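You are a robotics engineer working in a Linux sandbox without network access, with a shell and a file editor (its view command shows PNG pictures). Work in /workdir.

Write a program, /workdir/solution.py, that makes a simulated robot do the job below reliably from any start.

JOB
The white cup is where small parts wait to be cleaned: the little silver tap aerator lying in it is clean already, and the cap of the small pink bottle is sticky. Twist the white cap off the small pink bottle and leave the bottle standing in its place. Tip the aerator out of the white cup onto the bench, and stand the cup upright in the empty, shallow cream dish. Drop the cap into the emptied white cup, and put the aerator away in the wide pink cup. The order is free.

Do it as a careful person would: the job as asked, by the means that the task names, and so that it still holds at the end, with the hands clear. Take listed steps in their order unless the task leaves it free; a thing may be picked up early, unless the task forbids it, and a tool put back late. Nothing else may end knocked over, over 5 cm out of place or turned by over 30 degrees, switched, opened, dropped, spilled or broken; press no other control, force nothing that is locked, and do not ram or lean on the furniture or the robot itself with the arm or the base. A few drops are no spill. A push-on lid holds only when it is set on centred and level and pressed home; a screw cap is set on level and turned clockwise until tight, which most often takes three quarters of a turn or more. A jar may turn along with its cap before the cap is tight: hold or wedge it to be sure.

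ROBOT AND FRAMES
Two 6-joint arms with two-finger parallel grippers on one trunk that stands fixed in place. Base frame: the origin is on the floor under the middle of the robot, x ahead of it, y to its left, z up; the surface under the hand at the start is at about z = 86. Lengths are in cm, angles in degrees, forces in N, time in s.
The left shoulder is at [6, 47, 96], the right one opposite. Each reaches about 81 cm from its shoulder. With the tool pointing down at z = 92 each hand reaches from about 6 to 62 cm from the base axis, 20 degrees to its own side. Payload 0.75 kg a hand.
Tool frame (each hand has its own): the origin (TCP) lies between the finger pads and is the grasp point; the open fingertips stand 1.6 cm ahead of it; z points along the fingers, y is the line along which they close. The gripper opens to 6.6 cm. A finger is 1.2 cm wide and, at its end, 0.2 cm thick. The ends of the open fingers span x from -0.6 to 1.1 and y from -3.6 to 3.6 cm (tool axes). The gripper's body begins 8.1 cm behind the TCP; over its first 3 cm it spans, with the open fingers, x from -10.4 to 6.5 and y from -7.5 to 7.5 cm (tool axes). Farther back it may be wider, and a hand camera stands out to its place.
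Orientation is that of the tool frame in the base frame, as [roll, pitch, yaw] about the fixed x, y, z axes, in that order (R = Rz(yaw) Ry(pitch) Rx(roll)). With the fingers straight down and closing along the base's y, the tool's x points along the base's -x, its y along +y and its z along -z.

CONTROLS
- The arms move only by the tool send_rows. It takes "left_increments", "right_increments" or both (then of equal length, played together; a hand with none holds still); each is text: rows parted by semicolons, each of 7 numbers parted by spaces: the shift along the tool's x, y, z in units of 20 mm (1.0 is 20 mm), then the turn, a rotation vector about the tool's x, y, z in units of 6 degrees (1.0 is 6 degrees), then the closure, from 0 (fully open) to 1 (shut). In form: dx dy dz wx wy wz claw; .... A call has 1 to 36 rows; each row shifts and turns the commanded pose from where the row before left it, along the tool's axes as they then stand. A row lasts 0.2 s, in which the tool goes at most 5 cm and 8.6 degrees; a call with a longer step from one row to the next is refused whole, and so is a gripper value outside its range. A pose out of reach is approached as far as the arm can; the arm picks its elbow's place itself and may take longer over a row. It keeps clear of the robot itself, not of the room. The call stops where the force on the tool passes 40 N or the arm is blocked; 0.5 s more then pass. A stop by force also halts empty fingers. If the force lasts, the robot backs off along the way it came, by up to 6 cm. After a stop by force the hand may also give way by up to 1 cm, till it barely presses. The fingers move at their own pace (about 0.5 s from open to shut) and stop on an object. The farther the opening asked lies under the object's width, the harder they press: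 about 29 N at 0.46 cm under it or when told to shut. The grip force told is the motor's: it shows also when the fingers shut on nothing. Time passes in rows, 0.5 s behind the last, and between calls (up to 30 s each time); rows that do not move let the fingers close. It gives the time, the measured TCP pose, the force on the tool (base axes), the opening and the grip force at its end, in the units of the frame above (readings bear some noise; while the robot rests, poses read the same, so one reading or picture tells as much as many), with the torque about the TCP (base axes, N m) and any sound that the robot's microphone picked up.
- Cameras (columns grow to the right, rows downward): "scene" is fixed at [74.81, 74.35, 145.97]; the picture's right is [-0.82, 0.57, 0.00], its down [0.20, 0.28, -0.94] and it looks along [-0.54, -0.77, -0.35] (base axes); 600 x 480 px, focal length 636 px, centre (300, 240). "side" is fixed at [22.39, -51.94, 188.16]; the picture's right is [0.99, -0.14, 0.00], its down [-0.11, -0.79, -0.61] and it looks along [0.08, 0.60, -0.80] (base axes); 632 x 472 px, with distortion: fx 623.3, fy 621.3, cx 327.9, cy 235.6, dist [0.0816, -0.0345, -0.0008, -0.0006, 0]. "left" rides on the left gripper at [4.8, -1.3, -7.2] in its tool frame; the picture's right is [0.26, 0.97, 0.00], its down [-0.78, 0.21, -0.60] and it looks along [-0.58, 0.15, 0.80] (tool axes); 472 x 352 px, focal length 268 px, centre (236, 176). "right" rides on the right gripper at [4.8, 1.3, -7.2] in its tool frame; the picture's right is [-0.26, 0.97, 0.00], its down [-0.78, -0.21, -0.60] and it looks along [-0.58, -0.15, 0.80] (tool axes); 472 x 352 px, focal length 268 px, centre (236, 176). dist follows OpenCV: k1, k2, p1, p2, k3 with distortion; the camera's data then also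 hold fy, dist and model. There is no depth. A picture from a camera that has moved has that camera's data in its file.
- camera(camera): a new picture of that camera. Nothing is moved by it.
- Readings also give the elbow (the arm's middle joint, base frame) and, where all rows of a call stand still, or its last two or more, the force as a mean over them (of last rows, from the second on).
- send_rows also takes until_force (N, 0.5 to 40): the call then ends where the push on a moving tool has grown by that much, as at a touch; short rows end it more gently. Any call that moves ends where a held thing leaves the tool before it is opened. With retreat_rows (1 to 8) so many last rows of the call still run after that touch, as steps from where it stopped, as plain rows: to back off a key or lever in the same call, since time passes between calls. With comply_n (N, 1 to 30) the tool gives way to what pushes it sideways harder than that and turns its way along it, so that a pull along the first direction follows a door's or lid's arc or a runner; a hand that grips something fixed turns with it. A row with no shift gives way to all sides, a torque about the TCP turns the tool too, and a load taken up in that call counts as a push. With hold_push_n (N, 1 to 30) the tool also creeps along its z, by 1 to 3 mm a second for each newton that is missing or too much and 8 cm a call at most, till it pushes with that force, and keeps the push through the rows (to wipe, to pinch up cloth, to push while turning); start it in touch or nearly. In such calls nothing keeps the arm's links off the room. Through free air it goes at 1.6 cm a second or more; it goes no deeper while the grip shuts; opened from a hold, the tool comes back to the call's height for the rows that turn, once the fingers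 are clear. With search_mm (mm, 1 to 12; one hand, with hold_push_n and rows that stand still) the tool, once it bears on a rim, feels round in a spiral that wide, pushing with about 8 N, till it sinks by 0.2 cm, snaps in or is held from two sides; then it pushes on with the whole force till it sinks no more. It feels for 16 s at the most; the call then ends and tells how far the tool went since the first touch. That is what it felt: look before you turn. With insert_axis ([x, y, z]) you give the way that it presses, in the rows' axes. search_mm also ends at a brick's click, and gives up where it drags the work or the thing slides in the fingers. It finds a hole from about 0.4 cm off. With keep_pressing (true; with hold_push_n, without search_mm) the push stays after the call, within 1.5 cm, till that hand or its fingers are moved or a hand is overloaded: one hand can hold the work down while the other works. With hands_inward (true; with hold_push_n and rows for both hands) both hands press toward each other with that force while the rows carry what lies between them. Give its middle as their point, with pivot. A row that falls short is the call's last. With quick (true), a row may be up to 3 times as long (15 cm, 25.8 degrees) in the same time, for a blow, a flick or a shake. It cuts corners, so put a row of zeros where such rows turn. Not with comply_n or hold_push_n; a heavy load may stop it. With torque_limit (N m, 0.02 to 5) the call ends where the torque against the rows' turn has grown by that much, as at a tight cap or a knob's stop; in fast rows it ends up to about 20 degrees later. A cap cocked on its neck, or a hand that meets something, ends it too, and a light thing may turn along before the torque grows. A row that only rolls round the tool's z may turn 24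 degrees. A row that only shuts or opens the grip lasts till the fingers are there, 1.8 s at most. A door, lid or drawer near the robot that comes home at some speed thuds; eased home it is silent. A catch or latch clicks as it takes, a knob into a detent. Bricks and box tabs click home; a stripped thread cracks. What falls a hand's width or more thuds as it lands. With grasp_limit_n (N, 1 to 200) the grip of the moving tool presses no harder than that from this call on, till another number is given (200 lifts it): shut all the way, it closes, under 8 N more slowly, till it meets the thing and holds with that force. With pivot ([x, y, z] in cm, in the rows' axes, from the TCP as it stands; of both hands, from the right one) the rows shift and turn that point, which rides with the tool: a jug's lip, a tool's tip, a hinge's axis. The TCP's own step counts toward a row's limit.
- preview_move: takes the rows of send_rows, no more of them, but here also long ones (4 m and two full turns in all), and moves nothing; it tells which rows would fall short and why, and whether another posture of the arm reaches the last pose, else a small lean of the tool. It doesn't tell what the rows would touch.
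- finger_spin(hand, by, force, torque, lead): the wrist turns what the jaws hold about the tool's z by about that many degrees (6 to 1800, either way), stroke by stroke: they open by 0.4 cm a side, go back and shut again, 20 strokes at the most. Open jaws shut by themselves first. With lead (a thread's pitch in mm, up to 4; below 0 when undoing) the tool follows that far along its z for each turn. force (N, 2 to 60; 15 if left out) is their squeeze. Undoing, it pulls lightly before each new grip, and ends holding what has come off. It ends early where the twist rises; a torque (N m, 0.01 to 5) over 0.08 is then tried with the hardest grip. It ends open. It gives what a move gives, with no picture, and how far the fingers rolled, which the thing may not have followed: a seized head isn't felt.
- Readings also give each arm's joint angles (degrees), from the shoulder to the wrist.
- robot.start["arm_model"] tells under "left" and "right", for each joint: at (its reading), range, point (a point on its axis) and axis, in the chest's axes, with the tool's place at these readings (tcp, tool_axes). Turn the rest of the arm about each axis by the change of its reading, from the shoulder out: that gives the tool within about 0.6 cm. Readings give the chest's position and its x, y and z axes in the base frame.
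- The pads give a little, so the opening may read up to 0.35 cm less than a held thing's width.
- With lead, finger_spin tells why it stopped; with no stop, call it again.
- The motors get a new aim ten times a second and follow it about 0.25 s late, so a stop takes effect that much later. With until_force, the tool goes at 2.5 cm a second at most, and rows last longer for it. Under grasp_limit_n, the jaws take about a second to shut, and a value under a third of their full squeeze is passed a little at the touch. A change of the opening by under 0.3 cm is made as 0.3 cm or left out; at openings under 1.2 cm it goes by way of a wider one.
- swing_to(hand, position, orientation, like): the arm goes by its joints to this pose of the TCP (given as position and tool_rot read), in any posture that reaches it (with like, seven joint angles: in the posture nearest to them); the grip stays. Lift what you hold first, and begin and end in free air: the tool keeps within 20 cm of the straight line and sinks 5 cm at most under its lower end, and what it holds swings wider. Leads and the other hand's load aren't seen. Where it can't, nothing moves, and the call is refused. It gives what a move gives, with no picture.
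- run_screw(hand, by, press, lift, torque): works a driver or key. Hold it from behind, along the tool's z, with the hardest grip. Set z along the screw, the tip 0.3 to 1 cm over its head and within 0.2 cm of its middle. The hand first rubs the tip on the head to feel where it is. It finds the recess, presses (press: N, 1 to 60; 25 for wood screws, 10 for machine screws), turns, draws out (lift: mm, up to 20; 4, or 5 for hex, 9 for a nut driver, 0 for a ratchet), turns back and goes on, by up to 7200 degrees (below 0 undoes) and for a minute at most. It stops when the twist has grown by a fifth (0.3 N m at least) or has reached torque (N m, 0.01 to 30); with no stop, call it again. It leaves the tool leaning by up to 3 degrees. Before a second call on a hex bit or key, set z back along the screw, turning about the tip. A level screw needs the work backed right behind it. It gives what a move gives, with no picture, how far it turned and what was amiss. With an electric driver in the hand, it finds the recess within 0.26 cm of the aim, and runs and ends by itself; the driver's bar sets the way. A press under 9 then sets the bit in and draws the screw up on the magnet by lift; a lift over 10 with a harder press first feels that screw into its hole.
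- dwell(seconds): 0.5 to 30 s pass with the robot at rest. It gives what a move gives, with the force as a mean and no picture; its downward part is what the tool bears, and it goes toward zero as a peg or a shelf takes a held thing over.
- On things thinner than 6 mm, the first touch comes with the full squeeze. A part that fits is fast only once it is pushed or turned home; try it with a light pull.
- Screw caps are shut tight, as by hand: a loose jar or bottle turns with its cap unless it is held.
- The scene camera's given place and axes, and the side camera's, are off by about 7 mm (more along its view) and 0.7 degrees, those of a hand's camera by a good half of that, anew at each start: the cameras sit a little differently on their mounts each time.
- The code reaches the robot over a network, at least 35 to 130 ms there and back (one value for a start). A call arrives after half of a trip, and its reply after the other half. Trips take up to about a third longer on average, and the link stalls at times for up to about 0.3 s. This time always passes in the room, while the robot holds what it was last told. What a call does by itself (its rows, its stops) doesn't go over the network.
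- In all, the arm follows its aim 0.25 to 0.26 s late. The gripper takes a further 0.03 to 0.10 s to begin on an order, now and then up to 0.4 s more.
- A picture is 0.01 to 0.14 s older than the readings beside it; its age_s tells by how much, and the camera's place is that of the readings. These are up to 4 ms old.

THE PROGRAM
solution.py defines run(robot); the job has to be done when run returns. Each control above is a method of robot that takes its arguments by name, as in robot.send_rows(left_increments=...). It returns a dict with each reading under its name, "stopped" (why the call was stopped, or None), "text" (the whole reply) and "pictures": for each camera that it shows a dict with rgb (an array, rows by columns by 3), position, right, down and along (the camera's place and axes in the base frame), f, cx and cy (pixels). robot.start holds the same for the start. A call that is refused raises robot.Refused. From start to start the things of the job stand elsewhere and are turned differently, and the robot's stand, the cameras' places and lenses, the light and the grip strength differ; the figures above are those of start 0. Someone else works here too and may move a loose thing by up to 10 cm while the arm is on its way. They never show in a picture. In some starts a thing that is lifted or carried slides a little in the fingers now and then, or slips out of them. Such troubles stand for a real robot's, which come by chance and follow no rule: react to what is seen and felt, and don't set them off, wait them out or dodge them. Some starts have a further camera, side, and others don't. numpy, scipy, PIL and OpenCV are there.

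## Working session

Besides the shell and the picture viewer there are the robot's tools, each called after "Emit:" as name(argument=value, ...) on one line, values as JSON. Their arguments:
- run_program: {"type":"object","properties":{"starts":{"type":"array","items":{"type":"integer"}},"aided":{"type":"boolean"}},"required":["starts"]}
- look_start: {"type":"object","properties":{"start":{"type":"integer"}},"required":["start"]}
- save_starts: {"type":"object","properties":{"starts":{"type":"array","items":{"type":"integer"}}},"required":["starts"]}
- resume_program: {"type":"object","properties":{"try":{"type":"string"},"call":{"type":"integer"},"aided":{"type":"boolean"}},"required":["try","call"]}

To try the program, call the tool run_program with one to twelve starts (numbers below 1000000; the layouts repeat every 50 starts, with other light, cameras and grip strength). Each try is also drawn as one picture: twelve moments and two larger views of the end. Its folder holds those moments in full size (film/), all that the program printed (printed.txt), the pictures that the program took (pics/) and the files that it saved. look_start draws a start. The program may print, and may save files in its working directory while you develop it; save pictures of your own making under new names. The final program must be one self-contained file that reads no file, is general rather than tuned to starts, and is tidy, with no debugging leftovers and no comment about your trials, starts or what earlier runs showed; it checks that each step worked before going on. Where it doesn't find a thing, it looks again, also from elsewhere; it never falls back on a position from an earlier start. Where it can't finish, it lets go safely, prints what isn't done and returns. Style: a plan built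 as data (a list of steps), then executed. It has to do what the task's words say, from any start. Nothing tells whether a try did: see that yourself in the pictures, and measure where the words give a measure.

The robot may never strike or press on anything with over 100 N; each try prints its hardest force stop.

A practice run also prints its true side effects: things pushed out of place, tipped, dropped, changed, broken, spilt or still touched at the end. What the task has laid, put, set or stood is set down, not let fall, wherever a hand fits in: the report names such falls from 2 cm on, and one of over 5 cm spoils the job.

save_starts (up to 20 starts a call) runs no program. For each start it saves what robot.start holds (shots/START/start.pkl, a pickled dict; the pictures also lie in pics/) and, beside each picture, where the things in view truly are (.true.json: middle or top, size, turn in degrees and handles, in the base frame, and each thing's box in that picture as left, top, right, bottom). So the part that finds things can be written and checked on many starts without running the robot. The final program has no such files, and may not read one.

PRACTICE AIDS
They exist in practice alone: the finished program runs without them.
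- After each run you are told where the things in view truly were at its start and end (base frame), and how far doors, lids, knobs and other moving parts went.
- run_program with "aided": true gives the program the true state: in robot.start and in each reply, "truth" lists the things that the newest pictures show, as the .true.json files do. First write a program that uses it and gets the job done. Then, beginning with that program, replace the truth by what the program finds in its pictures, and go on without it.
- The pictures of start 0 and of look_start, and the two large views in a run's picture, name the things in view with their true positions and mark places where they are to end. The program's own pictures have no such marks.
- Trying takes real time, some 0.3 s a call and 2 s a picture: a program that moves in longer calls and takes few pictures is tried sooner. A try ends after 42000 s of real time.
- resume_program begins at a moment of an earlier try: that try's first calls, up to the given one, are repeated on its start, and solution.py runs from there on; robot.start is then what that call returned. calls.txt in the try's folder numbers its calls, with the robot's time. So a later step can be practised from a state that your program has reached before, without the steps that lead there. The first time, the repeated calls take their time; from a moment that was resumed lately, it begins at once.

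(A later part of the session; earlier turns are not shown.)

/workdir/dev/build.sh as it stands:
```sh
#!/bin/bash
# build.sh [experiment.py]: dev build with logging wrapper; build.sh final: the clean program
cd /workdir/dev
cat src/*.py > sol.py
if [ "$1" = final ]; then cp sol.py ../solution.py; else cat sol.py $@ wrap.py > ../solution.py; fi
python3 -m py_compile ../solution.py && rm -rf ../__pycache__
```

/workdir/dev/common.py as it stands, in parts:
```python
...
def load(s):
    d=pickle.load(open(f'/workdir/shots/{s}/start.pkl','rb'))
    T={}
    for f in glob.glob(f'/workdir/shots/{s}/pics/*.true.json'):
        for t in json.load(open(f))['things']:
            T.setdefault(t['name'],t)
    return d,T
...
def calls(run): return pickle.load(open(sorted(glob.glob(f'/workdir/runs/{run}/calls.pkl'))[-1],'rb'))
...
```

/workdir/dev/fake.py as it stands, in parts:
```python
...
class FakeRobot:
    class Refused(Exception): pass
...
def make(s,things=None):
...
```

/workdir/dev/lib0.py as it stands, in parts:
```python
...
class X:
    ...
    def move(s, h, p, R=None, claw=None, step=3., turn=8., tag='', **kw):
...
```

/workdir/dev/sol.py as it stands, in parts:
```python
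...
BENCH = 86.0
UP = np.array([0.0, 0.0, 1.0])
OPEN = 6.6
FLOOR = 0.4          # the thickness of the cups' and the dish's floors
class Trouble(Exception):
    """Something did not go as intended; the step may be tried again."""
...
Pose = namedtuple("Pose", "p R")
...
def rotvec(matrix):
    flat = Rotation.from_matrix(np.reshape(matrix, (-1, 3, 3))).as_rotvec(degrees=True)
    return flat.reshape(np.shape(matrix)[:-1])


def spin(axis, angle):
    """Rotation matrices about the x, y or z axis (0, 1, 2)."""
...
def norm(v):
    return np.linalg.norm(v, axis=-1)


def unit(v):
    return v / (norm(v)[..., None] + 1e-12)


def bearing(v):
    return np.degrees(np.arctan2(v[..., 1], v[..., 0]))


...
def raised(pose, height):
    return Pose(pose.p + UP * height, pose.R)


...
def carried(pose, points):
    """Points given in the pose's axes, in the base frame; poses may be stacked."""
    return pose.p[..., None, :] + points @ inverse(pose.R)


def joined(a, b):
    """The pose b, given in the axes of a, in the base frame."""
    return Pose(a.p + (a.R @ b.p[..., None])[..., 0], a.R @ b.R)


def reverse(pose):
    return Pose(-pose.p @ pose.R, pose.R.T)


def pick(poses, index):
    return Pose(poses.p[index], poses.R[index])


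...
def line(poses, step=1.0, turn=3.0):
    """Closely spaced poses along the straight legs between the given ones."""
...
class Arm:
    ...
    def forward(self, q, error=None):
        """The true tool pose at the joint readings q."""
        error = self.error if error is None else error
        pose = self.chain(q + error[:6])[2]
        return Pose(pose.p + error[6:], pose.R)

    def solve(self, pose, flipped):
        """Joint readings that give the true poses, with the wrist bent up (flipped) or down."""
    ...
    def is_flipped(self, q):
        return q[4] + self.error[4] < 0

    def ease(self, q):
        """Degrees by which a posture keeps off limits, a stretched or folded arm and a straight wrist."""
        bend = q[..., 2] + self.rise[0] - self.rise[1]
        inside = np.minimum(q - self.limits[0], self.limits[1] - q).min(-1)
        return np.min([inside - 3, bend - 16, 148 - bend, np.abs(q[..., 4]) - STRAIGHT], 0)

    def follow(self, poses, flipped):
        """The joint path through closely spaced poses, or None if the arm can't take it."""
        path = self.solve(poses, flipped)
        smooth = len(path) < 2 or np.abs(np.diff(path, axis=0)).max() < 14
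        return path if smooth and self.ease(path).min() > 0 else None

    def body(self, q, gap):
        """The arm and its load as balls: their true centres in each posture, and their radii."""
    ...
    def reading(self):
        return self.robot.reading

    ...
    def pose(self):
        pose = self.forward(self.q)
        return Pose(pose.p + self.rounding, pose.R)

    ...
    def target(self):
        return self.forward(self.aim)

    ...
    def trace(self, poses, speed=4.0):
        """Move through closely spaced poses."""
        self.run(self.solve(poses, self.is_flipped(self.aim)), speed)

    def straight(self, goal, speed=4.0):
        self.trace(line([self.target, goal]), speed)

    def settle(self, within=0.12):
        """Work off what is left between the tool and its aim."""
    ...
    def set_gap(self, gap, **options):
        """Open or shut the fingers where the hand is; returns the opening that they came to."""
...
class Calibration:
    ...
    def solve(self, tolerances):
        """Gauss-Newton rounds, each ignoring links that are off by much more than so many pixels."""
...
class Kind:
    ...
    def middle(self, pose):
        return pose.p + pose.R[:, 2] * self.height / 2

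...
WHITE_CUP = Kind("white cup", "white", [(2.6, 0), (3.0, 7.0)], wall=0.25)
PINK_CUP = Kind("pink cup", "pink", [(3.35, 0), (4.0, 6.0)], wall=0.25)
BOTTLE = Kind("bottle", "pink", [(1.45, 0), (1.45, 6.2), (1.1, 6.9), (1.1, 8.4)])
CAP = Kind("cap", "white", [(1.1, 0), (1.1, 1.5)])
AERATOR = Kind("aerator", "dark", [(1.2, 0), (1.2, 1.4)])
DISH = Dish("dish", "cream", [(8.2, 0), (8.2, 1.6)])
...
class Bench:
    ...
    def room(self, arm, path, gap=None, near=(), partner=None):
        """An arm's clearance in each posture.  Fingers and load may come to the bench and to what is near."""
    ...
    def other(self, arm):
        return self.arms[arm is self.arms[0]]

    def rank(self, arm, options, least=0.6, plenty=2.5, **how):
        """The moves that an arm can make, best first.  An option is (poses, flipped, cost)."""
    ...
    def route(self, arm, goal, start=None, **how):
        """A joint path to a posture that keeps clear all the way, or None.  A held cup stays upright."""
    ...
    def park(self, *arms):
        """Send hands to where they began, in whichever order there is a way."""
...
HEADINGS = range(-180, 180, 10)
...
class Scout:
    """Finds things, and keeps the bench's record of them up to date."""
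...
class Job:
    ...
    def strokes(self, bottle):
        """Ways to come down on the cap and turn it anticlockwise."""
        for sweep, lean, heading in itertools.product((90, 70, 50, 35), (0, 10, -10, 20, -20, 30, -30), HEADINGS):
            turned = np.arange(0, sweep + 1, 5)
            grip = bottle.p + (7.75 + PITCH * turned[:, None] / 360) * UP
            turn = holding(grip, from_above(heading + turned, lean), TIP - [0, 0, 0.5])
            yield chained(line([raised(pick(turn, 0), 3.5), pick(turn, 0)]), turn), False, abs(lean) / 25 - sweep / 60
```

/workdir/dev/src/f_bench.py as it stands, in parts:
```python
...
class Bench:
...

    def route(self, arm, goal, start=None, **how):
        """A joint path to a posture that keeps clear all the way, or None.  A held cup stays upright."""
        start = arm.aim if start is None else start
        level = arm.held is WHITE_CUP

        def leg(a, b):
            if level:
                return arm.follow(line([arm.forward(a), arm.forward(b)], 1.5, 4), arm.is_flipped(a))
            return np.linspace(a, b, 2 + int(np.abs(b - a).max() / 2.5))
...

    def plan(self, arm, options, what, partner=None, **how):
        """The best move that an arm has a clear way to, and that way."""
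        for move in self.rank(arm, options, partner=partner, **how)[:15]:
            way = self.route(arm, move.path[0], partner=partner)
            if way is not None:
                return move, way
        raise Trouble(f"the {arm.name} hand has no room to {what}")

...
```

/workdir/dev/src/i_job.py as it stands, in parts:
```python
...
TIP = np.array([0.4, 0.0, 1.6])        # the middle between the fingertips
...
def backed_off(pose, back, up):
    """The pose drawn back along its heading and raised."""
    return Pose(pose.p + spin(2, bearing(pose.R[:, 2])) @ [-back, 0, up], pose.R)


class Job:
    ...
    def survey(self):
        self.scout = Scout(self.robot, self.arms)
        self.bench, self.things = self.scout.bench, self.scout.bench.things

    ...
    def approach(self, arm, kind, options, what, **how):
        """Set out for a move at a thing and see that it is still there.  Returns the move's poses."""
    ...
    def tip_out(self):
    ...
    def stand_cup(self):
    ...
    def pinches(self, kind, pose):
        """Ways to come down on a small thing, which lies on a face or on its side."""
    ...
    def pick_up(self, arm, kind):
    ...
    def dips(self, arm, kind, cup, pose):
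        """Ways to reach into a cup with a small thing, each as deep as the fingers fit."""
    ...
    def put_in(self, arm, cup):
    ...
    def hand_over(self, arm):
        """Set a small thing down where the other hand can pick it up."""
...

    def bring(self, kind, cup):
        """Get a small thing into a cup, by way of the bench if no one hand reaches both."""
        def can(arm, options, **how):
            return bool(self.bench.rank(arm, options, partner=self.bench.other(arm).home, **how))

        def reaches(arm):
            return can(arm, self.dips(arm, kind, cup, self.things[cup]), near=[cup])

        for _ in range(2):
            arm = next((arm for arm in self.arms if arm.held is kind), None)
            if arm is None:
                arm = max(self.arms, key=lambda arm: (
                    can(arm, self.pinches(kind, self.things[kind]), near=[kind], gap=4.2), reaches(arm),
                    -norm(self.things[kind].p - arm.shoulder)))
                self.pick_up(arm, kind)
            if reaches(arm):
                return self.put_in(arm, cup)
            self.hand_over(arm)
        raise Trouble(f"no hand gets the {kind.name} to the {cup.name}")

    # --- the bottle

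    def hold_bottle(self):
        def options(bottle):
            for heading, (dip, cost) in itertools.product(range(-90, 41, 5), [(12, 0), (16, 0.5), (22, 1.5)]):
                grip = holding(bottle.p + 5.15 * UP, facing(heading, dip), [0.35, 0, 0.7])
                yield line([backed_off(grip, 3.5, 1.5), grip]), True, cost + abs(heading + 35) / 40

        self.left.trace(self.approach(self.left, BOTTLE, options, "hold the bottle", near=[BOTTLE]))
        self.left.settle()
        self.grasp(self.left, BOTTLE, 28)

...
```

```bash
cd /workdir/dev; cat >> src/i_job.py <<'EOF'

    def comes_loose(self):
        """Pull lightly on the cap; tells whether it follows without the bottle."""
        arm, start = self.right, self.right.target
        apart = arm.pose.p[2] - self.left.pose.p[2]
        for pull in (0.6, 1.2):
            arm.straight(raised(start, pull), 2)
            if arm.pose.p[2] - self.left.pose.p[2] - apart < pull - 0.4 or arm.width < CAP.radius:
                return False
        return True

    def uncap(self):
        arm = self.right
        self.hold_bottle()
        poses = self.approach(arm, BOTTLE, self.strokes, "turn the cap", near=[BOTTLE], gap=3.2, least=0.6, plenty=1.0)
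        top = poses.p[:, 2].argmin()
        down, stroke = pick(poses, slice(top + 1)), pick(poses, slice(top, None))
        sweep = norm(rotvec(stroke.R[0].T @ stroke.R[-1]))
        arm.set_gap(3.4)
        arm.trace(down)
        for count in range(1, int(1100 / sweep)):
            arm.settle()
            self.grasp(arm, CAP, 28)
            arm.trace(stroke, 5)
            grip = joined(reverse(arm.pose), Pose(self.things[BOTTLE].p + 7.1 * UP, np.eye(3)))
            if self.comes_loose():
                break
            arm.straight(pick(stroke, -1), 2)
            arm.set_gap(3.2)
            arm.trace(pick(stroke, slice(None, None, -1)), 8)
        else:
            raise Trouble("the cap does not come off")
        arm.held, arm.grip = CAP, grip
        arm.straight(raised(arm.target, 3))
        self.left.set_gap(OPEN)
        self.left.straight(backed_off(self.left.target, 4, 1.5))
EOF
cat > wrap.py <<'EOF'


# ---- development wrapper
import pickle as _pk, sys as _sys, time as _time, traceback as _tb, functools as _ft
np.set_printoptions(precision=2, suppress=True, linewidth=200, legacy='1.25')
_REPLAY = globals().get('_REPLAY')
_TRUE = {}
_NAMES = {'white cup': 'rinsing cup', 'pink cup': 'mixing cup', 'bottle': 'mini rose water bottle', 'dish': 'trinket dish',
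          'cap': 'mini rose water bottle cap', 'aerator': 'tap aerator'}
def _true(kind): return _TRUE.get(_NAMES[kind.name])
def _tell(kind):
    t = _true(kind)
    return t and '%s yaw %s tilt %s @%d' % (t['centre'], t['yaw'], t['tilt'], t['call'])
class _Proxy:
    def __init__(s, robot):
        s._r = robot; s.start = robot.start; s.Refused = robot.Refused; s.calls = []; s.old = []
        if _REPLAY:
            s.start, old = _pk.load(open('/workdir/runs/%s/calls.pkl' % _REPLAY[0], 'rb')); s.old = old[:_REPLAY[1]]
        for t in s.start.get('truth', []): _TRUE[t['name']] = dict(t, call=0)
    def __getattr__(s, name):
        f = getattr(s._r, name)
        def call(**kw):
            k = len(s.calls)
            if k < len(s.old):
                assert s.old[k][0] == name, ('replay diverged', k, s.old[k][0], name)
                r = s.old[k][2]
            else:
                try: r = f(**kw)
                except s.Refused as e: r = {'refused': str(e)}
            r = dict(r); r['truth'] = [t for t in r.get('truth', []) if t['name'] in _NAMES.values()]
            s.calls.append((name, kw, r))
            for t in r['truth']: _TRUE[t['name']] = dict(t, call=k + 1)
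            if r.get('stopped') or r.get('sound') or 'refused' in r: print('!!', name, r.get('stopped'), r.get('sound'), r.get('refused'))
            if 'refused' in r: raise s.Refused(r['refused'])
            return r
        return call
class _Tee:
    def __init__(s, proxy): s.f = open('out.txt', 'w'); s.p = proxy; s.new = True
    def write(s, t):
        if s.new and t.strip(): s.f.write('[%d] ' % len(s.p.calls))
        s.f.write(t); s.f.flush(); s.new = t.endswith('\n')
    def flush(s): pass
def _trace(cls, name, after=None, before=None):
    f = getattr(cls, name, None)
    if f is None: return
    @_ft.wraps(f)
    def g(*a, **k):
        if before: print(before(*a, **k))
        r = f(*a, **k)
        if after:
            t = after(r, *a, **k)
            if t: print(t)
        return r
    setattr(cls, name, g)
def _err(kind, pose):
    t = _true(kind)
    return t and '%s tilt %s @%d' % (kind.middle(pose) - t['centre'], t['tilt'], t['call'])
for _n in ('take_cup', 'tip_out', 'stand_cup', 'hand_over', 'uncap', 'hold_bottle', 'recover', 'review'):
    _trace(Job, _n, before=lambda *a, _n=_n, **k: '== ' + _n)
_trace(Job, 'pick_up', before=lambda j, arm, kind: '== pick_up %s %s' % (arm.name, kind.name))
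_trace(Job, 'put_in', before=lambda j, arm, cup: '== put_in %s %s' % (arm.name, cup.name))
_trace(Job, 'grasp', lambda r, j, arm, kind, force: ' grasp %s %s miss %s' % (arm.width, arm.reading[arm.name + '_grasp_force'], arm.pose.p - arm.target.p))
_trace(Job, 'let_go', before=lambda j, arm, gap: ' let go %s at %s w %s' % (arm.held.name, arm.held.middle(joined(arm.pose, arm.grip)), arm.width))
_trace(Bench, 'plan', lambda r, b, arm, o, what, **k: ' plan %s: %s room %.1f q %s at %s' % (arm.name, what, r[0].room, r[0].path[-1].round(), r[0].poses.p[-1].round(1)))
_trace(Scout, 'locate', lambda r, s, kind, views, *a, **k: '  locate %s %d views %s %s err %s' % (kind.name, len(views), r[0].p, np.round(r[1:], 2), _err(kind, r[0])))
_init = Trouble.__init__
def _shout(s, *a): _init(s, *a); print('TROUBLE', *a)
Trouble.__init__ = _shout
_inner = run
def run(robot):
    p = _Proxy(robot); old = _sys.stdout; _sys.stdout = _Tee(p); t0 = _time.time()
    try:
        _inner(p)
    except Exception:
        print(_tb.format_exc())
    finally:
        print('real', round(_time.time()-t0), 'cpu', round(_time.process_time()))
        _sys.stdout = old
        _pk.dump((p.start, p.calls), open('calls.pkl', 'wb'))
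        old.write(''.join(l[:120] for l in open('out.txt').readlines()[-2:]))
EOF
cat > e8.py <<'EOF'

_locate = Scout.locate
def locate(self, kind, views, area, floor=BENCH):
    if kind not in (AERATOR, CAP): return _locate(self, kind, views, area, floor)
    t = _true(kind)
    if abs(t['tilt'] - 90) < 40: print('ON SIDE', t)
    R = np.eye(3) if abs(t['tilt'] - 90) > 40 else spin(2, t['yaw']) @ spin(1, 90)
    return Pose(np.array(t['centre']) - R[:, 2] * kind.height / 2, R), 1
Scout.locate = locate
_loose = Job.comes_loose
def loose(self):
    a, b = self.right.pose.p[2], self.left.pose.p[2]; f = self.robot.reading['right_ft_force']; print('  turned', self.right.pose.p - self.right.target.p, self.right.width, self.robot.reading['right_wrist_torque'], f)
    r = _loose(self)
    print('  pull', r, round(self.right.pose.p[2] - a, 2), round(self.left.pose.p[2] - b, 2), self.right.width, self.robot.reading['right_ft_force'], _tell(CAP), _tell(BOTTLE))
    return r
Job.comes_loose = loose

def run(robot):
    job = Job(robot); job.survey()
    job.tip_out()
    job.stand_cup()
    try: job.bring(AERATOR, PINK_CUP)
    except Trouble:
        for a in job.arms: a.held = None; a.set_gap(OPEN); a.straight(raised(a.target, 4))
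    job.bench.park(*job.arms)
    job.uncap()
    job.bring(CAP, WHITE_CUP)
    job.bench.park(*job.arms)
EOF
cat > t10.py <<'EOF'
from fake import *
import io,contextlib
for s in map(int,sys.argv[1:]):
    job,fr=make(s); L,R=job.arms; t=time.time(); out=[]
    def grasp(arm,kind,force): fr.blocked=lambda a:{WHITE_CUP:5.5,BOTTLE:2.9,AERATOR:2.4,CAP:2.2}[kind] if a.gap==0 else 0; arm.set_gap(0)
    job.grasp=grasp
    plan=job.bench.plan
    def p(arm,o,what,**k):
        r=plan(arm,o,what,**k); e=r[0].poses.p[-1]
        out.append('%s:%s %.1f'%(arm.name[0],what.split()[0],r[0].room)+(' z%.1f'%(e[2]-1.6*-r[0].poses.R[-1][2,2]) if 'reach' in what else ' %s'%e[:2].round() if what[:3] in('tip','set') else ' n%d'%len(r[0].path) if 'turn' in what else '')); return r
    job.bench.plan=p
    try:
        job.tip_out(); job.stand_cup(); job.bring(AERATOR,PINK_CUP); job.uncap(); job.bring(CAP,WHITE_CUP); job.bench.park(L,R)
    except Trouble as e: out.append('TROUBLE %s'%e)
    print(s,'; '.join(out),'| time',round(time.time()-t),fr.n,fr.rows,flush=True)
EOF
python3 t10.py 0 3 4
```

```text
0 r:take 1.9; r:tip 1.4 [ 37. -13.]; r:stand 1.9; r:pick 1.8; r:reach 2.8 z89.7; l:hold 1.9; TROUBLE the right hand has no room to turn the cap | time 14 42 649
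3 r:take 2.8; r:tip 1.4 [ 45. -28.]; r:stand 1.9; r:pick 1.8; r:set 1.6 [32.  0.]; l:pick 1.8; l:reach 3.5 z88.3; l:hold 1.9; TROUBLE the right hand has no room to turn the cap | time 15 57 762
4 r:take 1.9; r:tip 1.4 [44. -8.]; r:stand 1.9; r:pick 1.8; r:reach 3.3 z90.4; l:hold 1.9; TROUBLE the right hand has no room to turn the cap | time 12 42 663
```

```bash
cd /workdir/dev; cat > t16.py <<'EOF'
from fake import *
job,fr=make(0); L,R=job.arms
job.things[WHITE_CUP]=Pose(job.things[DISH].p+.4*UP,np.eye(3))
def grasp(arm,kind,force): fr.blocked=lambda a:{WHITE_CUP:5.5,BOTTLE:2.9,AERATOR:2.4,CAP:2.2}[kind] if a.gap==0 else 0; arm.set_gap(0)
job.grasp=grasp
job.hold_bottle(); print(L.aim,L.width,L.gap,R.aim)
ms=job.bench.rank(R,job.strokes(job.things[BOTTLE]),near=[BOTTLE], gap=3.2, least=0.6, plenty=1.0)
print(len(ms))
for m in ms[:5]: print(m.room,m.path[0],job.bench.room(R,m.path[:1]),job.bench.route(R,m.path[0]) is not None)
EOF
python3 t16.py
```

```text
[ 78.88  40.07  86.68  96.64 -71.73 -55.88] 2.9 0 [ 58.93  14.56  47.68   0.28 102.77  -0.97]
0
```

```bash
cd /workdir/dev; cat >> t16.py <<'EOF'
ms=job.bench.rank(R,job.strokes(job.things[BOTTLE]),near=[BOTTLE], gap=3.2, least=0.0, plenty=1.0)
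for m in ms[:3]:
    print(m.room,len(m.path),job.bench.room(R,m.path,gap=3.2,near=[BOTTLE]))
    c,r=R.body(m.path,3.2); c2,r2=L.body(L.q,2.9)
    d=norm(c[:,:,None]-c2)-r[:,None]-r2; k=np.unravel_index(d.argmin(),d.shape); print(k,c[k[0],k[1]],c2[k[2]])
EOF
python3 t16.py
```

```text
[ 78.88  40.07  86.68  96.64 -71.73 -55.88] 2.9 0 [ 58.93  14.56  47.68   0.28 102.77  -0.97]
0
0.3937119366365007 24 [1.75 1.32 1.08 1.04 0.47 0.47 0.47 0.43 0.39 0.42 0.49 0.49 0.54 0.61 0.71 0.82 0.72 0.63 0.56 0.53 0.51 0.43 0.42 0.45]
(np.int64(8), np.int64(84), np.int64(52)) [33.58 -1.33 93.36] [33.2  -1.73 93.17]
0.391013949773365 24 [1.81 1.51 1.39 1.02 0.43 0.43 0.39 0.41 0.48 0.49 0.53 0.61 0.71 0.81 0.71 0.62 0.55 0.52 0.51 0.43 0.41 0.45 0.54 0.49]
(np.int64(6), np.int64(84), np.int64(52)) [33.58 -1.33 93.35] [33.2  -1.73 93.17]
0.30802167968072336 24 [1.46 1.13 1.   1.01 0.41 0.41 0.48 0.48 0.52 0.6  0.7  0.81 0.71 0.61 0.54 0.51 0.5  0.43 0.41 0.45 0.53 0.49 0.43 0.31]
(np.int64(23), np.int64(122), np.int64(136)) [ 28.91   2.25 103.42] [ 26.66   1.2  104.52]
```

```bash
cd /workdir/dev; python3 - <<'EOF'
s=open('src/i_job.py').read()
s=s.replace("bottle.p + 5.15 * UP","bottle.p + 4.8 * UP").replace("gap=3.2, least=0.6, plenty=1.0","gap=3.2, least=0.5, plenty=0.8")
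a=s.index("    def bring("); b=s.index("    # --- the bottle")
s=s[:a]+'''    def bring(self, kind, cup):
        """Get a small thing into a cup, by way of the bench if the other hand does that better."""
        def best(arm, options, **how):
            return self.bench.rank(arm, options, partner=self.bench.other(arm).home, **how)[:1]

        def depth(arm):
            moves = best(arm, self.dips(arm, kind, cup, self.things[cup]), near=[cup])
            return max((-carried(move.poses, TIP[None])[-1, 0, 2] for move in moves), default=-np.inf)

        arm = next((arm for arm in self.arms if arm.held is kind), None)
        better = max(self.arms, key=lambda one: depth(one) + 0.7 * (one is arm))
        if arm is None:
            can = best(better, self.pinches(kind, self.things[kind]), near=[kind], gap=4.2)
            arm = better if can else self.bench.other(better)
            self.pick_up(arm, kind)
        if arm is not better:
            self.hand_over(arm)
            self.pick_up(better, kind)
        self.put_in(better, cup)

'''+s[b:]
open('src/i_job.py','w').write(s)
EOF
(python3 t10.py 0 1 2 3 4 5 6 7 8 9 > /tmp/a.txt &  python3 t10.py 10 11 12 13 14 15 16 17 18 19 > /tmp/b.txt; wait); cat /tmp/a.txt /tmp/b.txt
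```

```text
0 r:take 1.9; r:tip 1.4 [ 37. -13.]; r:stand 1.9; l:pick 1.8; l:reach 2.8 z88.3; l:hold 1.5; r:turn 0.6 n24; r:reach 4.2 z91.7 | time 15 62 838
1 r:take 1.9; r:tip 1.4 [ 37. -28.]; r:stand 1.8; r:pick 1.8; r:set 1.6 [28.  0.]; l:pick 1.8; l:reach 3.5 z88.3; l:hold 1.5; r:turn 0.6 n24; r:reach 4.5 z91.3 | time 17 72 864
2 r:take 1.9; r:tip 1.4 [ 37. -10.]; r:stand 1.7; l:pick 1.8; l:reach 2.8 z88.3; l:hold 2.5; r:turn 0.5 n13; r:reach 4.7 z91.7 | time 14 59 809
3 r:take 2.8; r:tip 1.4 [ 45. -28.]; r:stand 1.9; r:pick 1.8; r:set 1.6 [32.  0.]; l:pick 1.8; l:reach 3.5 z88.3; l:hold 2.6; r:turn 0.5 n13; r:reach 4.1 z91.7 | time 16 79 986
4 r:take 1.9; r:tip 1.4 [44. -8.]; r:stand 1.9; l:pick 0.9; l:reach 2.8 z88.3; l:hold 2.6; TROUBLE the right hand has no room to turn the cap | time 12 42 630
5 r:take 1.9; r:tip 1.4 [ 39. -10.]; r:stand 0.9; l:pick 1.8; l:reach 2.8 z88.3; l:hold 1.5; r:turn 0.6 n24; r:reach 4.7 z91.7 | time 15 61 778
6 r:take 1.9; r:tip 1.4 [ 45. -23.]; r:stand 1.5; r:pick 1.8; r:set 1.6 [32. -0.]; l:pick 1.8; l:reach 3.5 z88.3; l:hold 2.6; r:turn 0.5 n13; r:reach 4.5 z91.7 | time 17 74 874
7 r:take 1.9; r:tip 1.4 [ 44. -13.]; r:stand 1.6; r:pick 1.8; r:set 1.6 [32.  0.]; l:pick 1.8; l:reach 3.5 z88.3; l:hold 2.6; r:turn 0.5 n13; r:reach 4.7 z91.7 | time 15 78 937
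8 r:take 1.9; r:tip 1.4 [ 45. -36.]; r:stand 1.8; r:pick 1.8; r:set 1.6 [32.  0.]; l:pick 1.8; l:reach 2.6 z88.7; l:hold 1.5; r:turn 0.6 n24; r:reach 4.7 z91.3 | time 15 77 943
9 r:take 1.9; r:tip 1.4 [ 45. -33.]; r:stand 1.8; r:pick 1.8; r:set 1.6 [32.  0.]; l:pick 1.8; l:reach 2.7 z88.7; l:hold 2.6; r:turn 0.5 n13; r:reach 4.3 z91.3 | time 15 75 934
10 r:take 1.9; r:tip 1.4 [ 45. -23.]; r:stand 1.3; r:pick 1.8; r:set 1.5 [31. -2.]; l:pick 1.8; l:reach 3.5 z88.3; l:hold 1.5; r:turn 0.6 n24; r:reach 2.6 z92.3 | time 17 73 821
11 r:take 1.9; r:tip 1.4 [ 37. -26.]; r:stand 1.9; r:pick 1.8; r:set 1.6 [28.  0.]; l:pick 1.8; l:reach 3.5 z88.3; l:hold 1.5; r:turn 0.6 n24; r:reach 3.5 z91.3 | time 18 76 1009
12 r:take 1.9; r:tip 1.4 [ 39. -13.]; r:stand 1.9; r:pick 1.8; r:set 1.6 [28.  0.]; l:pick 1.8; l:reach 3.5 z88.3; l:hold 2.6; r:turn 0.5 n13; r:reach 4.5 z91.7 | time 17 71 835
13 r:take 1.9; r:tip 1.4 [ 45. -26.]; TROUBLE the right hand has no room to stand the white cup in the dish | time 7 14 309
14 r:take 1.9; r:tip 1.4 [ 42. -21.]; r:stand 1.9; r:pick 1.8; r:set 1.6 [32.  0.]; l:pick 1.8; l:reach 2.9 z89.7; l:hold 2.6; r:turn 0.5 n13; r:reach 4.0 z91.7 | time 18 76 931
15 r:take 1.9; r:tip 1.4 [ 39. -18.]; r:stand 1.8; r:pick 1.8; r:set 1.6 [30. -0.]; l:pick 1.8; l:reach 2.8 z88.3; l:hold 2.6; r:turn 0.5 n13; r:reach 4.5 z91.7 | time 18 75 896
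16 r:take 1.9; r:tip 1.4 [ 43. -33.]; r:stand 1.7; r:pick 1.8; r:set 1.6 [28. -0.]; l:pick 1.8; l:reach 3.5 z88.3; l:hold 2.6; r:turn 0.5 n13; r:reach 4.4 z91.3 | time 16 74 788
17 r:take 1.9; r:tip 1.4 [ 45. -31.]; r:stand 1.9; r:pick 1.8; r:set 1.6 [33.  0.]; l:pick 1.8; l:reach 3.5 z88.3; l:hold 1.5; r:turn 0.6 n24; r:reach 4.7 z91.3 | time 15 72 804
18 r:take 1.9; r:tip 1.4 [ 42. -10.]; r:stand 1.9; l:pick 1.8; l:reach 2.8 z88.3; l:hold 0.9; r:turn 0.7 n16; r:reach 3.4 z92.3 | time 13 60 756
19 r:take 2.7; r:tip 1.4 [ 37. -25.]; r:stand 1.9; r:pick 1.8; r:set 1.5 [28.  1.]; l:pick 1.8; l:reach 3.5 z88.3; l:hold 2.6; TROUBLE the right hand has no room to turn the cap | time 14 55 668
```

```bash
cd /workdir/dev; python3 - <<'EOF'
s=open('src/i_job.py').read()
s=s.replace("[(12, 0), (16, 0.5), (22, 1.5)]","[(12, 0), (16, 1.5)]").replace('"hold the bottle", near=[BOTTLE])','"hold the bottle", near=[BOTTLE], plenty=1.4)')
open('src/i_job.py','w').write(s)
EOF
python3 t10.py 2 4 14 18 19; cat > t16.py <<'EOF'
from fake import *
job,fr=make(13); L,R=job.arms
def grasp(arm,kind,force): fr.blocked=lambda a:{WHITE_CUP:5.5,BOTTLE:2.9,AERATOR:2.4,CAP:2.2}[kind] if a.gap==0 else 0; arm.set_gap(0)
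job.grasp=grasp
job.tip_out(); print(R.aim,R.target.p)
dish=job.things[DISH]
for heading in HEADINGS:
    place = joined(Pose(dish.p + FLOOR * UP, spin(2, heading)), reverse(R.grip))
    ms=job.bench.rank(R,[(line([raised(place, 3.5), place]), True, 0)],least=-9,near=[DISH],partner=L.home)
    if ms: print(bearing(place.R[:,2]).round(),ms[0].room,ms[0].path[0],job.bench.route(R,ms[0].path[0],partner=L.home) is not None)
EOF
python3 t16.py
```

```text
2 r:take 1.9; r:tip 1.4 [ 37. -10.]; r:stand 1.7; l:pick 1.8; l:reach 2.8 z88.3; l:hold 0.9; r:turn 0.7 n24; r:reach 4.7 z91.7 | time 13 58 765
4 r:take 1.9; r:tip 1.4 [44. -8.]; r:stand 1.9; l:pick 0.9; l:reach 2.8 z88.3; l:hold 0.9; r:turn 0.7 n16; r:reach 5.1 z92.3 | time 11 61 788
14 r:take 1.9; r:tip 1.4 [ 42. -21.]; r:stand 1.9; r:pick 1.8; r:set 1.6 [32.  0.]; l:pick 1.8; l:reach 2.9 z89.7; l:hold 0.9; r:turn 0.7 n24; r:reach 4.0 z91.7 | time 15 76 937
18 r:take 1.9; r:tip 1.4 [ 42. -10.]; r:stand 1.9; l:pick 1.8; l:reach 2.8 z88.3; l:hold 0.8; r:turn 0.7 n16; r:reach 3.4 z92.3 | time 12 60 765
19 r:take 2.7; r:tip 1.4 [ 37. -25.]; r:stand 1.9; r:pick 1.8; r:set 1.5 [28.  1.]; l:pick 1.8; l:reach 3.5 z88.3; l:hold 0.9; r:turn 0.7 n24; r:reach 4.7 z91.3 | time 16 73 862
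[   6.71   24.81  100.61 -109.96  -80.     55.72] [ 44.92 -23.8   95.89]
-40.0 0.24980931282043461 [ 45.58  53.2   50.6  110.56 -80.87 -78.73] False
-30.0 0.7228212433177137 [ 45.01  45.34  65.77 106.37 -68.99 -74.89] False
-20.0 1.0379345216093185 [ 43.74  39.32  77.18 100.38 -57.71 -71.71] False
-10.0 1.530650472891043 [ 41.71  34.51  86.15  92.31 -46.75 -67.99] False
0.0 1.790149130834229 [ 38.89  30.76  93.03  81.22 -36.09 -62.37] False
10.0 1.1310768604278565 [ 35.34  28.09  97.87  64.58 -26.07 -52.05] False
20.0 -0.35859234333038326 [ 31.24  26.55 100.63  35.76 -18.01 -30.15] False
30.0 -0.5654358983039856 [ 26.86  26.2  101.24 -10.84 -15.67   9.27] False
40.0 0.20622460842132573 [ 22.56  27.07  99.69 -50.5  -21.11  41.82] True
50.0 -0.8681868433952331 [ 18.67  29.12  96.02 -72.81 -30.31  57.43] True
60.0 -0.4940428256988525 [ 15.42  32.27  90.28 -86.54 -40.69  65.18] True
70.0 -2.0320490837097167 [ 12.94  36.47  82.51 -96.12 -51.5   69.75] True
80.0 -3.328274221718311 [  11.25   41.78   72.55 -103.22  -62.58   73.1 ] True
90.0 -3.677952343225479 [  10.3    48.47   59.77 -108.43  -74.06   76.39] True
100.0 -3.700000011920929 [  10.01   57.76   41.69 -111.73  -86.47   81.25] True
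```

```bash
cd /workdir/dev; python3 - <<'EOF'
s=open('src/f_bench.py').read()
a=s.index("    def route("); b=s.index("    def plan(")
s=s[:a]+'''    def route(self, arm, goal, partner=None):
        """A joint path to a posture that keeps clear all the way, or None.  A held cup stays mouth up."""
        start, cup = arm.aim, arm.held is WHITE_CUP

        def leg(a, b, level):
            if level:
                return arm.follow(line([arm.forward(a), arm.forward(b)], 1.5, 4), arm.is_flipped(a))
            return np.linspace(a, b, 2 + int(np.abs(b - a).max() / 2.5))

        def above(q, height, pull):
            pose = arm.forward(q)
            rise = max(BENCH + height - pose.p[2], 0)
            back = unit((arm.shoulder - pose.p) * [1, 1, 0])
            up = arm.solve(Pose(pose.p + rise * (UP + pull * back), pose.R), arm.is_flipped(q))
            return up if arm.ease(up) > 0 else None

        ends = self.room(arm, np.array([start, goal]), partner=partner)
        manners = [(True, []), (False, [])] if cup else [(False, []), (False, [arm.home])]
        best, shortfall = None, 0.5
        for (level, via), height, pull in itertools.product(manners, (0, 7, 10, 14, 19, 24, 30), (0, 0.6, -0.5)):
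            stops = [start, above(start, height, pull), *via, above(goal, height, pull), goal]
            if (pull and not height) or any(stop is None for stop in stops):
                continue
            legs = [leg(a, b, level) for a, b in zip(stops, stops[1:])]
            if any(part is None for part in legs):
                continue
            path = np.concatenate(legs)
            poses = arm.forward(path)
            uprightness = (poses.R @ arm.grip.R)[:, 2, 2] if cup else np.ones(1)
            if np.abs(path[-1] - goal).max() > 1 or uprightness.min() < min(0.5, uprightness[0] - 0.1):
                continue
            along = np.concatenate([[0], np.cumsum(norm(np.diff(poses.p, axis=0)))])
            wanted = np.minimum(np.minimum(ends[0] + 0.2 * along, ends[1] + 0.2 * (along[-1] - along)) - 0.2,
                                1.6 if arm.held else 2.5)
            lack = (wanted - self.room(arm, path, partner=partner)).max()
            if lack <= 0:
                return path
            if lack < shortfall:
                best, shortfall = path, lack
        return best

'''+s[b:]
open('src/f_bench.py','w').write(s)
EOF
python3 t10.py 13; ./build.sh e8.py
```

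```text
13 r:take 1.9; r:tip 1.4 [ 45. -26.]; r:stand 1.8; r:pick 1.8; r:set 1.6 [32. -0.]; l:pick 1.8; l:reach 3.5 z88.3; l:hold 0.9; r:turn 0.7 n24; r:reach 4.9 z91.7 | time 17 78 1113
```

Emit:
run_program(starts=[0,3,4], aided=true)

```text
start 0: the program ran to its end; ended at 378 s after 212 calls; force stops 0; side effects: pink mini is still touched; picture: runs/009_start0/film.png
truly, at the start (base frame, cm): mini rose water bottle middle [35.0, 0.0, 90.0], turned -90.0 degrees; rinsing cup middle [25.5, -11.0, 89.5], turned -115.0 degrees; care bench front strip top [33.0, 12.0, 86.0], turned -90.0 degrees; trinket dish middle [50.9, -10.9, 86.8], turned 81.0 degrees; mini rose water bottle cap middle [35.0, 0.0, 93.7], turned -90.0 degrees; tap aerator middle [25.5, -11.0, 87.1], turned -115.0 degrees; mixing cup middle [33.1, 10.9, 89.0], turned 147.0 degrees; battery tester spring contact middle [30.1, -47.6, 89.0], slid to -0.0 (shut 0.0, open 0.3); battery tester test button middle [34.8, -53.0, 88.2], slid to -0.0 (shut 0.0, open 0.2); battery tester middle [33.2, -50.0, 87.8], turned -90.0 degrees; tablet crusher lever middle [53.0, -32.6, 94.8], turned to -70.0 degrees (shut -70.0, open 8.0); calcium tablet middle [51.0, -48.8, 86.7], turned -90.0 degrees; calcium tablet middle [51.0, -52.0, 86.7], turned -90.0 degrees; tablet dish middle [51.0, -52.0, 86.6], turned -90.0 degrees; calcium tablet middle [51.0, -55.2, 86.7], turned -90.0 degrees; saline pod middle [53.2, 46.3, 86.9], turned -3.0 degrees
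truly, at the end (base frame, cm): mini rose water bottle middle [35.0, -0.3, 90.0], turned -88.0 degrees; rinsing cup middle [51.8, -10.7, 89.9], turned 145.0 degrees; care bench front strip top [33.0, 12.0, 86.0], turned -90.0 degrees; trinket dish middle [50.9, -10.9, 86.8], turned 81.0 degrees; mini rose water bottle cap middle [35.0, -0.3, 93.7], turned -88.0 degrees; tap aerator middle [32.9, 11.1, 87.5], turned 90.0 degrees; mixing cup middle [33.0, 11.0, 89.0], turned 148.0 degrees; electric toothbrush button middle [51.3, 13.0, 96.0], slid to -0.0 (shut 0.0, open 0.2); electric toothbrush middle [53.0, 13.0, 96.9], turned -90.0 degrees; tooth mug middle [53.0, 3.0, 90.8], turned -90.0 degrees; heated roller middle [53.0, 26.0, 89.1], turned -90.0 degrees; rechargeable battery middle [51.0, -23.0, 86.7], turned -105.0 degrees; heated roller middle [53.0, 32.0, 89.1], turned -90.0 degrees; rechargeable battery middle [57.0, -23.0, 86.7], turned -80.0 degrees; cordless water flosser dial middle [66.3, -12.0, 88.0], turned to 0.0 degrees (shut 0.0, open 120.0); roller heater switch middle [65.1, 30.0, 88.0], turned to -7.0 degrees (shut -7.0, open 7.0)
truly, parts that move: battery tester spring contact slides from 0 (shut) to 3 (open) mm: -0 at the start, -0 to -0 on the way, -0 at the end; battery tester test button slides from 0 (shut) to 2 (open) mm: -0 at the start, -0 to -0 on the way, -0 at the end; tablet crusher lever turns from -70 (shut) to 8 (open) degrees: -70 at the start, -70 to -70 on the way, -70 at the end; electric toothbrush button slides from 0 (shut) to 2 (open) mm: -0 at the start, -0 to -0 on the way, -0 at the end; roller heater lid turns from 0 (shut) to 105 (open) degrees: -0 at the start, -0 to -0 on the way, -0 at the end; roller heater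 switch turns from -7 (shut) to 7 (open) degrees: -7 at the start, -7 to -7 on the way, -7 at the end; cordless water flosser dial turns from 0 (shut) to 120 (open) degrees: 0 at the start, 0 to 0 on the way, 0 at the end; battery charger switch turns from -7 (shut) to 7 (open) degrees: -7 at the start, -7 to -7 on the way, -7 at the end

[212] real 594 cpu 30

start 3: the program ran to its end; ended at 380 s after 215 calls; force stops 0; side effects: pink mini tipped; mixing cup tipped; pink mini was pushed out of place; mixing cup was pushed out of place; mixing cup is still touched; picture: runs/009_start3/film.png
truly, at the start (base frame, cm): mini rose water bottle middle [40.0, -5.0, 90.0], turned -90.0 degrees; rinsing cup middle [29.0, -28.7, 89.5], turned -129.0 degrees; care bench front strip top [38.0, 7.0, 86.0], turned -90.0 degrees; trinket dish middle [52.4, -15.3, 86.8], turned -70.0 degrees; mini rose water bottle cap middle [40.0, -5.0, 93.7], turned -90.0 degrees; tap aerator middle [29.0, -28.7, 87.1], turned -129.0 degrees; mixing cup middle [42.7, 15.1, 89.0], turned -179.0 degrees; battery tester spring contact middle [35.1, -52.6, 89.0], slid to -0.0 (shut 0.0, open 0.3); battery tester middle [38.2, -55.0, 87.8], turned -90.0 degrees; battery tester test button middle [39.8, -58.0, 88.2], slid to -0.0 (shut 0.0, open 0.2); tablet crusher lever middle [58.0, -37.6, 94.8], turned to -70.0 degrees (shut -70.0, open 8.0); calcium tablet middle [56.0, -53.8, 86.7], turned -90.0 degrees; saline pod middle [58.2, 48.5, 86.9], turned -4.0 degrees; saline pod middle [58.2, 44.9, 86.9], turned -1.0 degrees; calcium tablet middle [56.0, -57.0, 86.7], turned -90.0 degrees; saline pod middle [58.2, 41.3, 86.9], turned -3.0 degrees
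truly, at the end (base frame, cm): mini rose water bottle middle [47.8, 1.0, 87.4], turned -112.0 degrees; rinsing cup middle [52.8, -15.5, 89.9], turned 130.0 degrees; care bench front strip top [38.0, 7.0, 86.0], turned -90.0 degrees; trinket dish middle [52.5, -15.4, 86.8], turned -70.0 degrees; mini rose water bottle cap middle [51.3, -0.4, 87.3], turned -112.0 degrees; tap aerator middle [32.0, -16.6, 90.3], turned 117.0 degrees; mixing cup middle [30.9, -15.8, 92.6], turned -37.0 degrees; rechargeable battery middle [56.0, -28.0, 86.7], turned -105.0 degrees; tooth mug middle [58.0, -2.0, 90.8], turned -90.0 degrees; rechargeable battery middle [62.0, -28.0, 86.7], turned -80.0 degrees; electric toothbrush button middle [56.3, 8.0, 96.0], slid to -0.0 (shut 0.0, open 0.2); tablet crusher lever middle [58.0, -37.6, 94.8], turned to -70.0 degrees (shut -70.0, open 8.0); electric toothbrush middle [58.0, 8.0, 96.9], turned -90.0 degrees; tablet crusher middle [58.0, -41.0, 87.6], turned 0.0 degrees; battery tester middle [38.2, -55.0, 87.8], turned -90.0 degrees; cordless water flosser dial middle [71.3, -17.0, 88.0], turned to 0.0 degrees (shut 0.0, open 120.0)
truly, parts that move: battery tester spring contact slides from 0 (shut) to 3 (open) mm: -0 at the start, -0 to -0 on the way, -0 at the end; battery tester test button slides from 0 (shut) to 2 (open) mm: -0 at the start, -0 to -0 on the way, -0 at the end; tablet crusher lever turns from -70 (shut) to 8 (open) degrees: -70 at the start, -70 to -70 on the way, -70 at the end; electric toothbrush button slides from 0 (shut) to 2 (open) mm: -0 at the start, -0 to -0 on the way, -0 at the end; roller heater switch turns from -7 (shut) to 7 (open) degrees: -7 at the start, -7 to -7 on the way, -7 at the end; roller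 heater lid turns from 0 (shut) to 105 (open) degrees: -0 at the start, -0 to -0 on the way, -0 at the end; cordless water flosser dial turns from 0 (shut) to 120 (open) degrees: 0 at the start, 0 to 0 on the way, 0 at the end; battery charger switch turns from -7 (shut) to 7 (open) degrees: -7 at the start, -7 to -7 on the way, -7 at the end

[215] real 592 cpu 30

start 4: the program ran to its end; ended at 384 s after 206 calls; force stops 0; side effects: pink mini is still touched; picture: runs/009_start4/film.png
truly, at the start (base frame, cm): mini rose water bottle middle [40.0, 0.0, 90.0], turned -90.0 degrees; rinsing cup middle [35.6, -9.5, 89.5], turned -83.0 degrees; care bench front strip top [38.0, 12.0, 86.0], turned -90.0 degrees; trinket dish middle [60.9, -10.3, 86.8], turned -51.0 degrees; mini rose water bottle cap middle [40.0, 0.0, 93.7], turned -90.0 degrees; mixing cup middle [43.9, 12.6, 89.0], turned -71.0 degrees; battery tester test button middle [39.8, -53.0, 88.2], slid to -0.0 (shut 0.0, open 0.2); battery tester middle [38.2, -50.0, 87.8], turned -90.0 degrees; tablet crusher lever middle [58.0, -32.6, 94.8], turned to -70.0 degrees (shut -70.0, open 8.0); calcium tablet middle [56.0, -48.8, 86.7], turned -90.0 degrees; calcium tablet middle [56.0, -52.0, 86.7], turned -90.0 degrees; tablet dish middle [56.0, -52.0, 86.6], turned -90.0 degrees; calcium tablet middle [56.0, -55.2, 86.7], turned -90.0 degrees; saline pod middle [58.2, 46.3, 86.9], turned -3.0 degrees; saline pod middle [58.2, 49.9, 86.9], turned -1.0 degrees; saline pod middle [58.2, 42.7, 86.9], turned -1.0 degrees
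truly, at the end (base frame, cm): mini rose water bottle middle [40.2, 0.2, 90.3], turned -90.0 degrees; rinsing cup middle [61.3, -10.4, 89.9], turned -65.0 degrees; care bench front strip top [38.0, 12.0, 86.0], turned -90.0 degrees; trinket dish middle [60.9, -10.3, 86.8], turned -51.0 degrees; mini rose water bottle cap middle [40.1, 0.2, 94.0], turned -90.0 degrees; tap aerator middle [43.6, 13.6, 87.5], turned 91.0 degrees; mixing cup middle [43.4, 12.8, 89.0], turned -67.0 degrees; tooth mug middle [58.0, 3.0, 90.8], turned -90.0 degrees; electric toothbrush button middle [56.3, 13.0, 96.0], slid to -0.0 (shut 0.0, open 0.2); electric toothbrush middle [58.0, 13.0, 96.9], turned -90.0 degrees; rechargeable battery middle [56.0, -23.0, 86.7], turned -105.0 degrees; heated roller middle [58.0, 26.0, 89.1], turned -90.0 degrees; rechargeable battery middle [62.0, -23.0, 86.7], turned -80.0 degrees; cordless water flosser dial middle [71.3, -12.0, 88.0], turned to 0.0 degrees (shut 0.0, open 120.0); heated roller middle [58.0, 32.0, 89.1], turned -90.0 degrees; tablet crusher lever middle [58.0, -32.6, 94.8], turned to -70.0 degrees (shut -70.0, open 8.0)
truly, parts that move: battery tester test button slides from 0 (shut) to 2 (open) mm: -0 at the start, -0 to -0 on the way, -0 at the end; tablet crusher lever turns from -70 (shut) to 8 (open) degrees: -70 at the start, -70 to -70 on the way, -70 at the end; electric toothbrush button slides from 0 (shut) to 2 (open) mm: -0 at the start, -0 to -0 on the way, -0 at the end; roller heater lid turns from 0 (shut) to 105 (open) degrees: -0 at the start, -0 to -0 on the way, -0 at the end; roller heater switch turns from -7 (shut) to 7 (open) degrees: -7 at the start, -7 to -7 on the way, -7 at the end; battery tester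 spring contact slides from 0 (shut) to 3 (open) mm: -0 at the start, -0 to -0 on the way, -0 at the end; cordless water flosser dial turns from 0 (shut) to 120 (open) degrees: 0 at the start, 0 to 0 on the way, 0 at the end; battery charger switch turns from -7 (shut) to 7 (open) degrees: -7 at the start, -7 to -7 on the way, -7 at the end

[206] real 567 cpu 29
```

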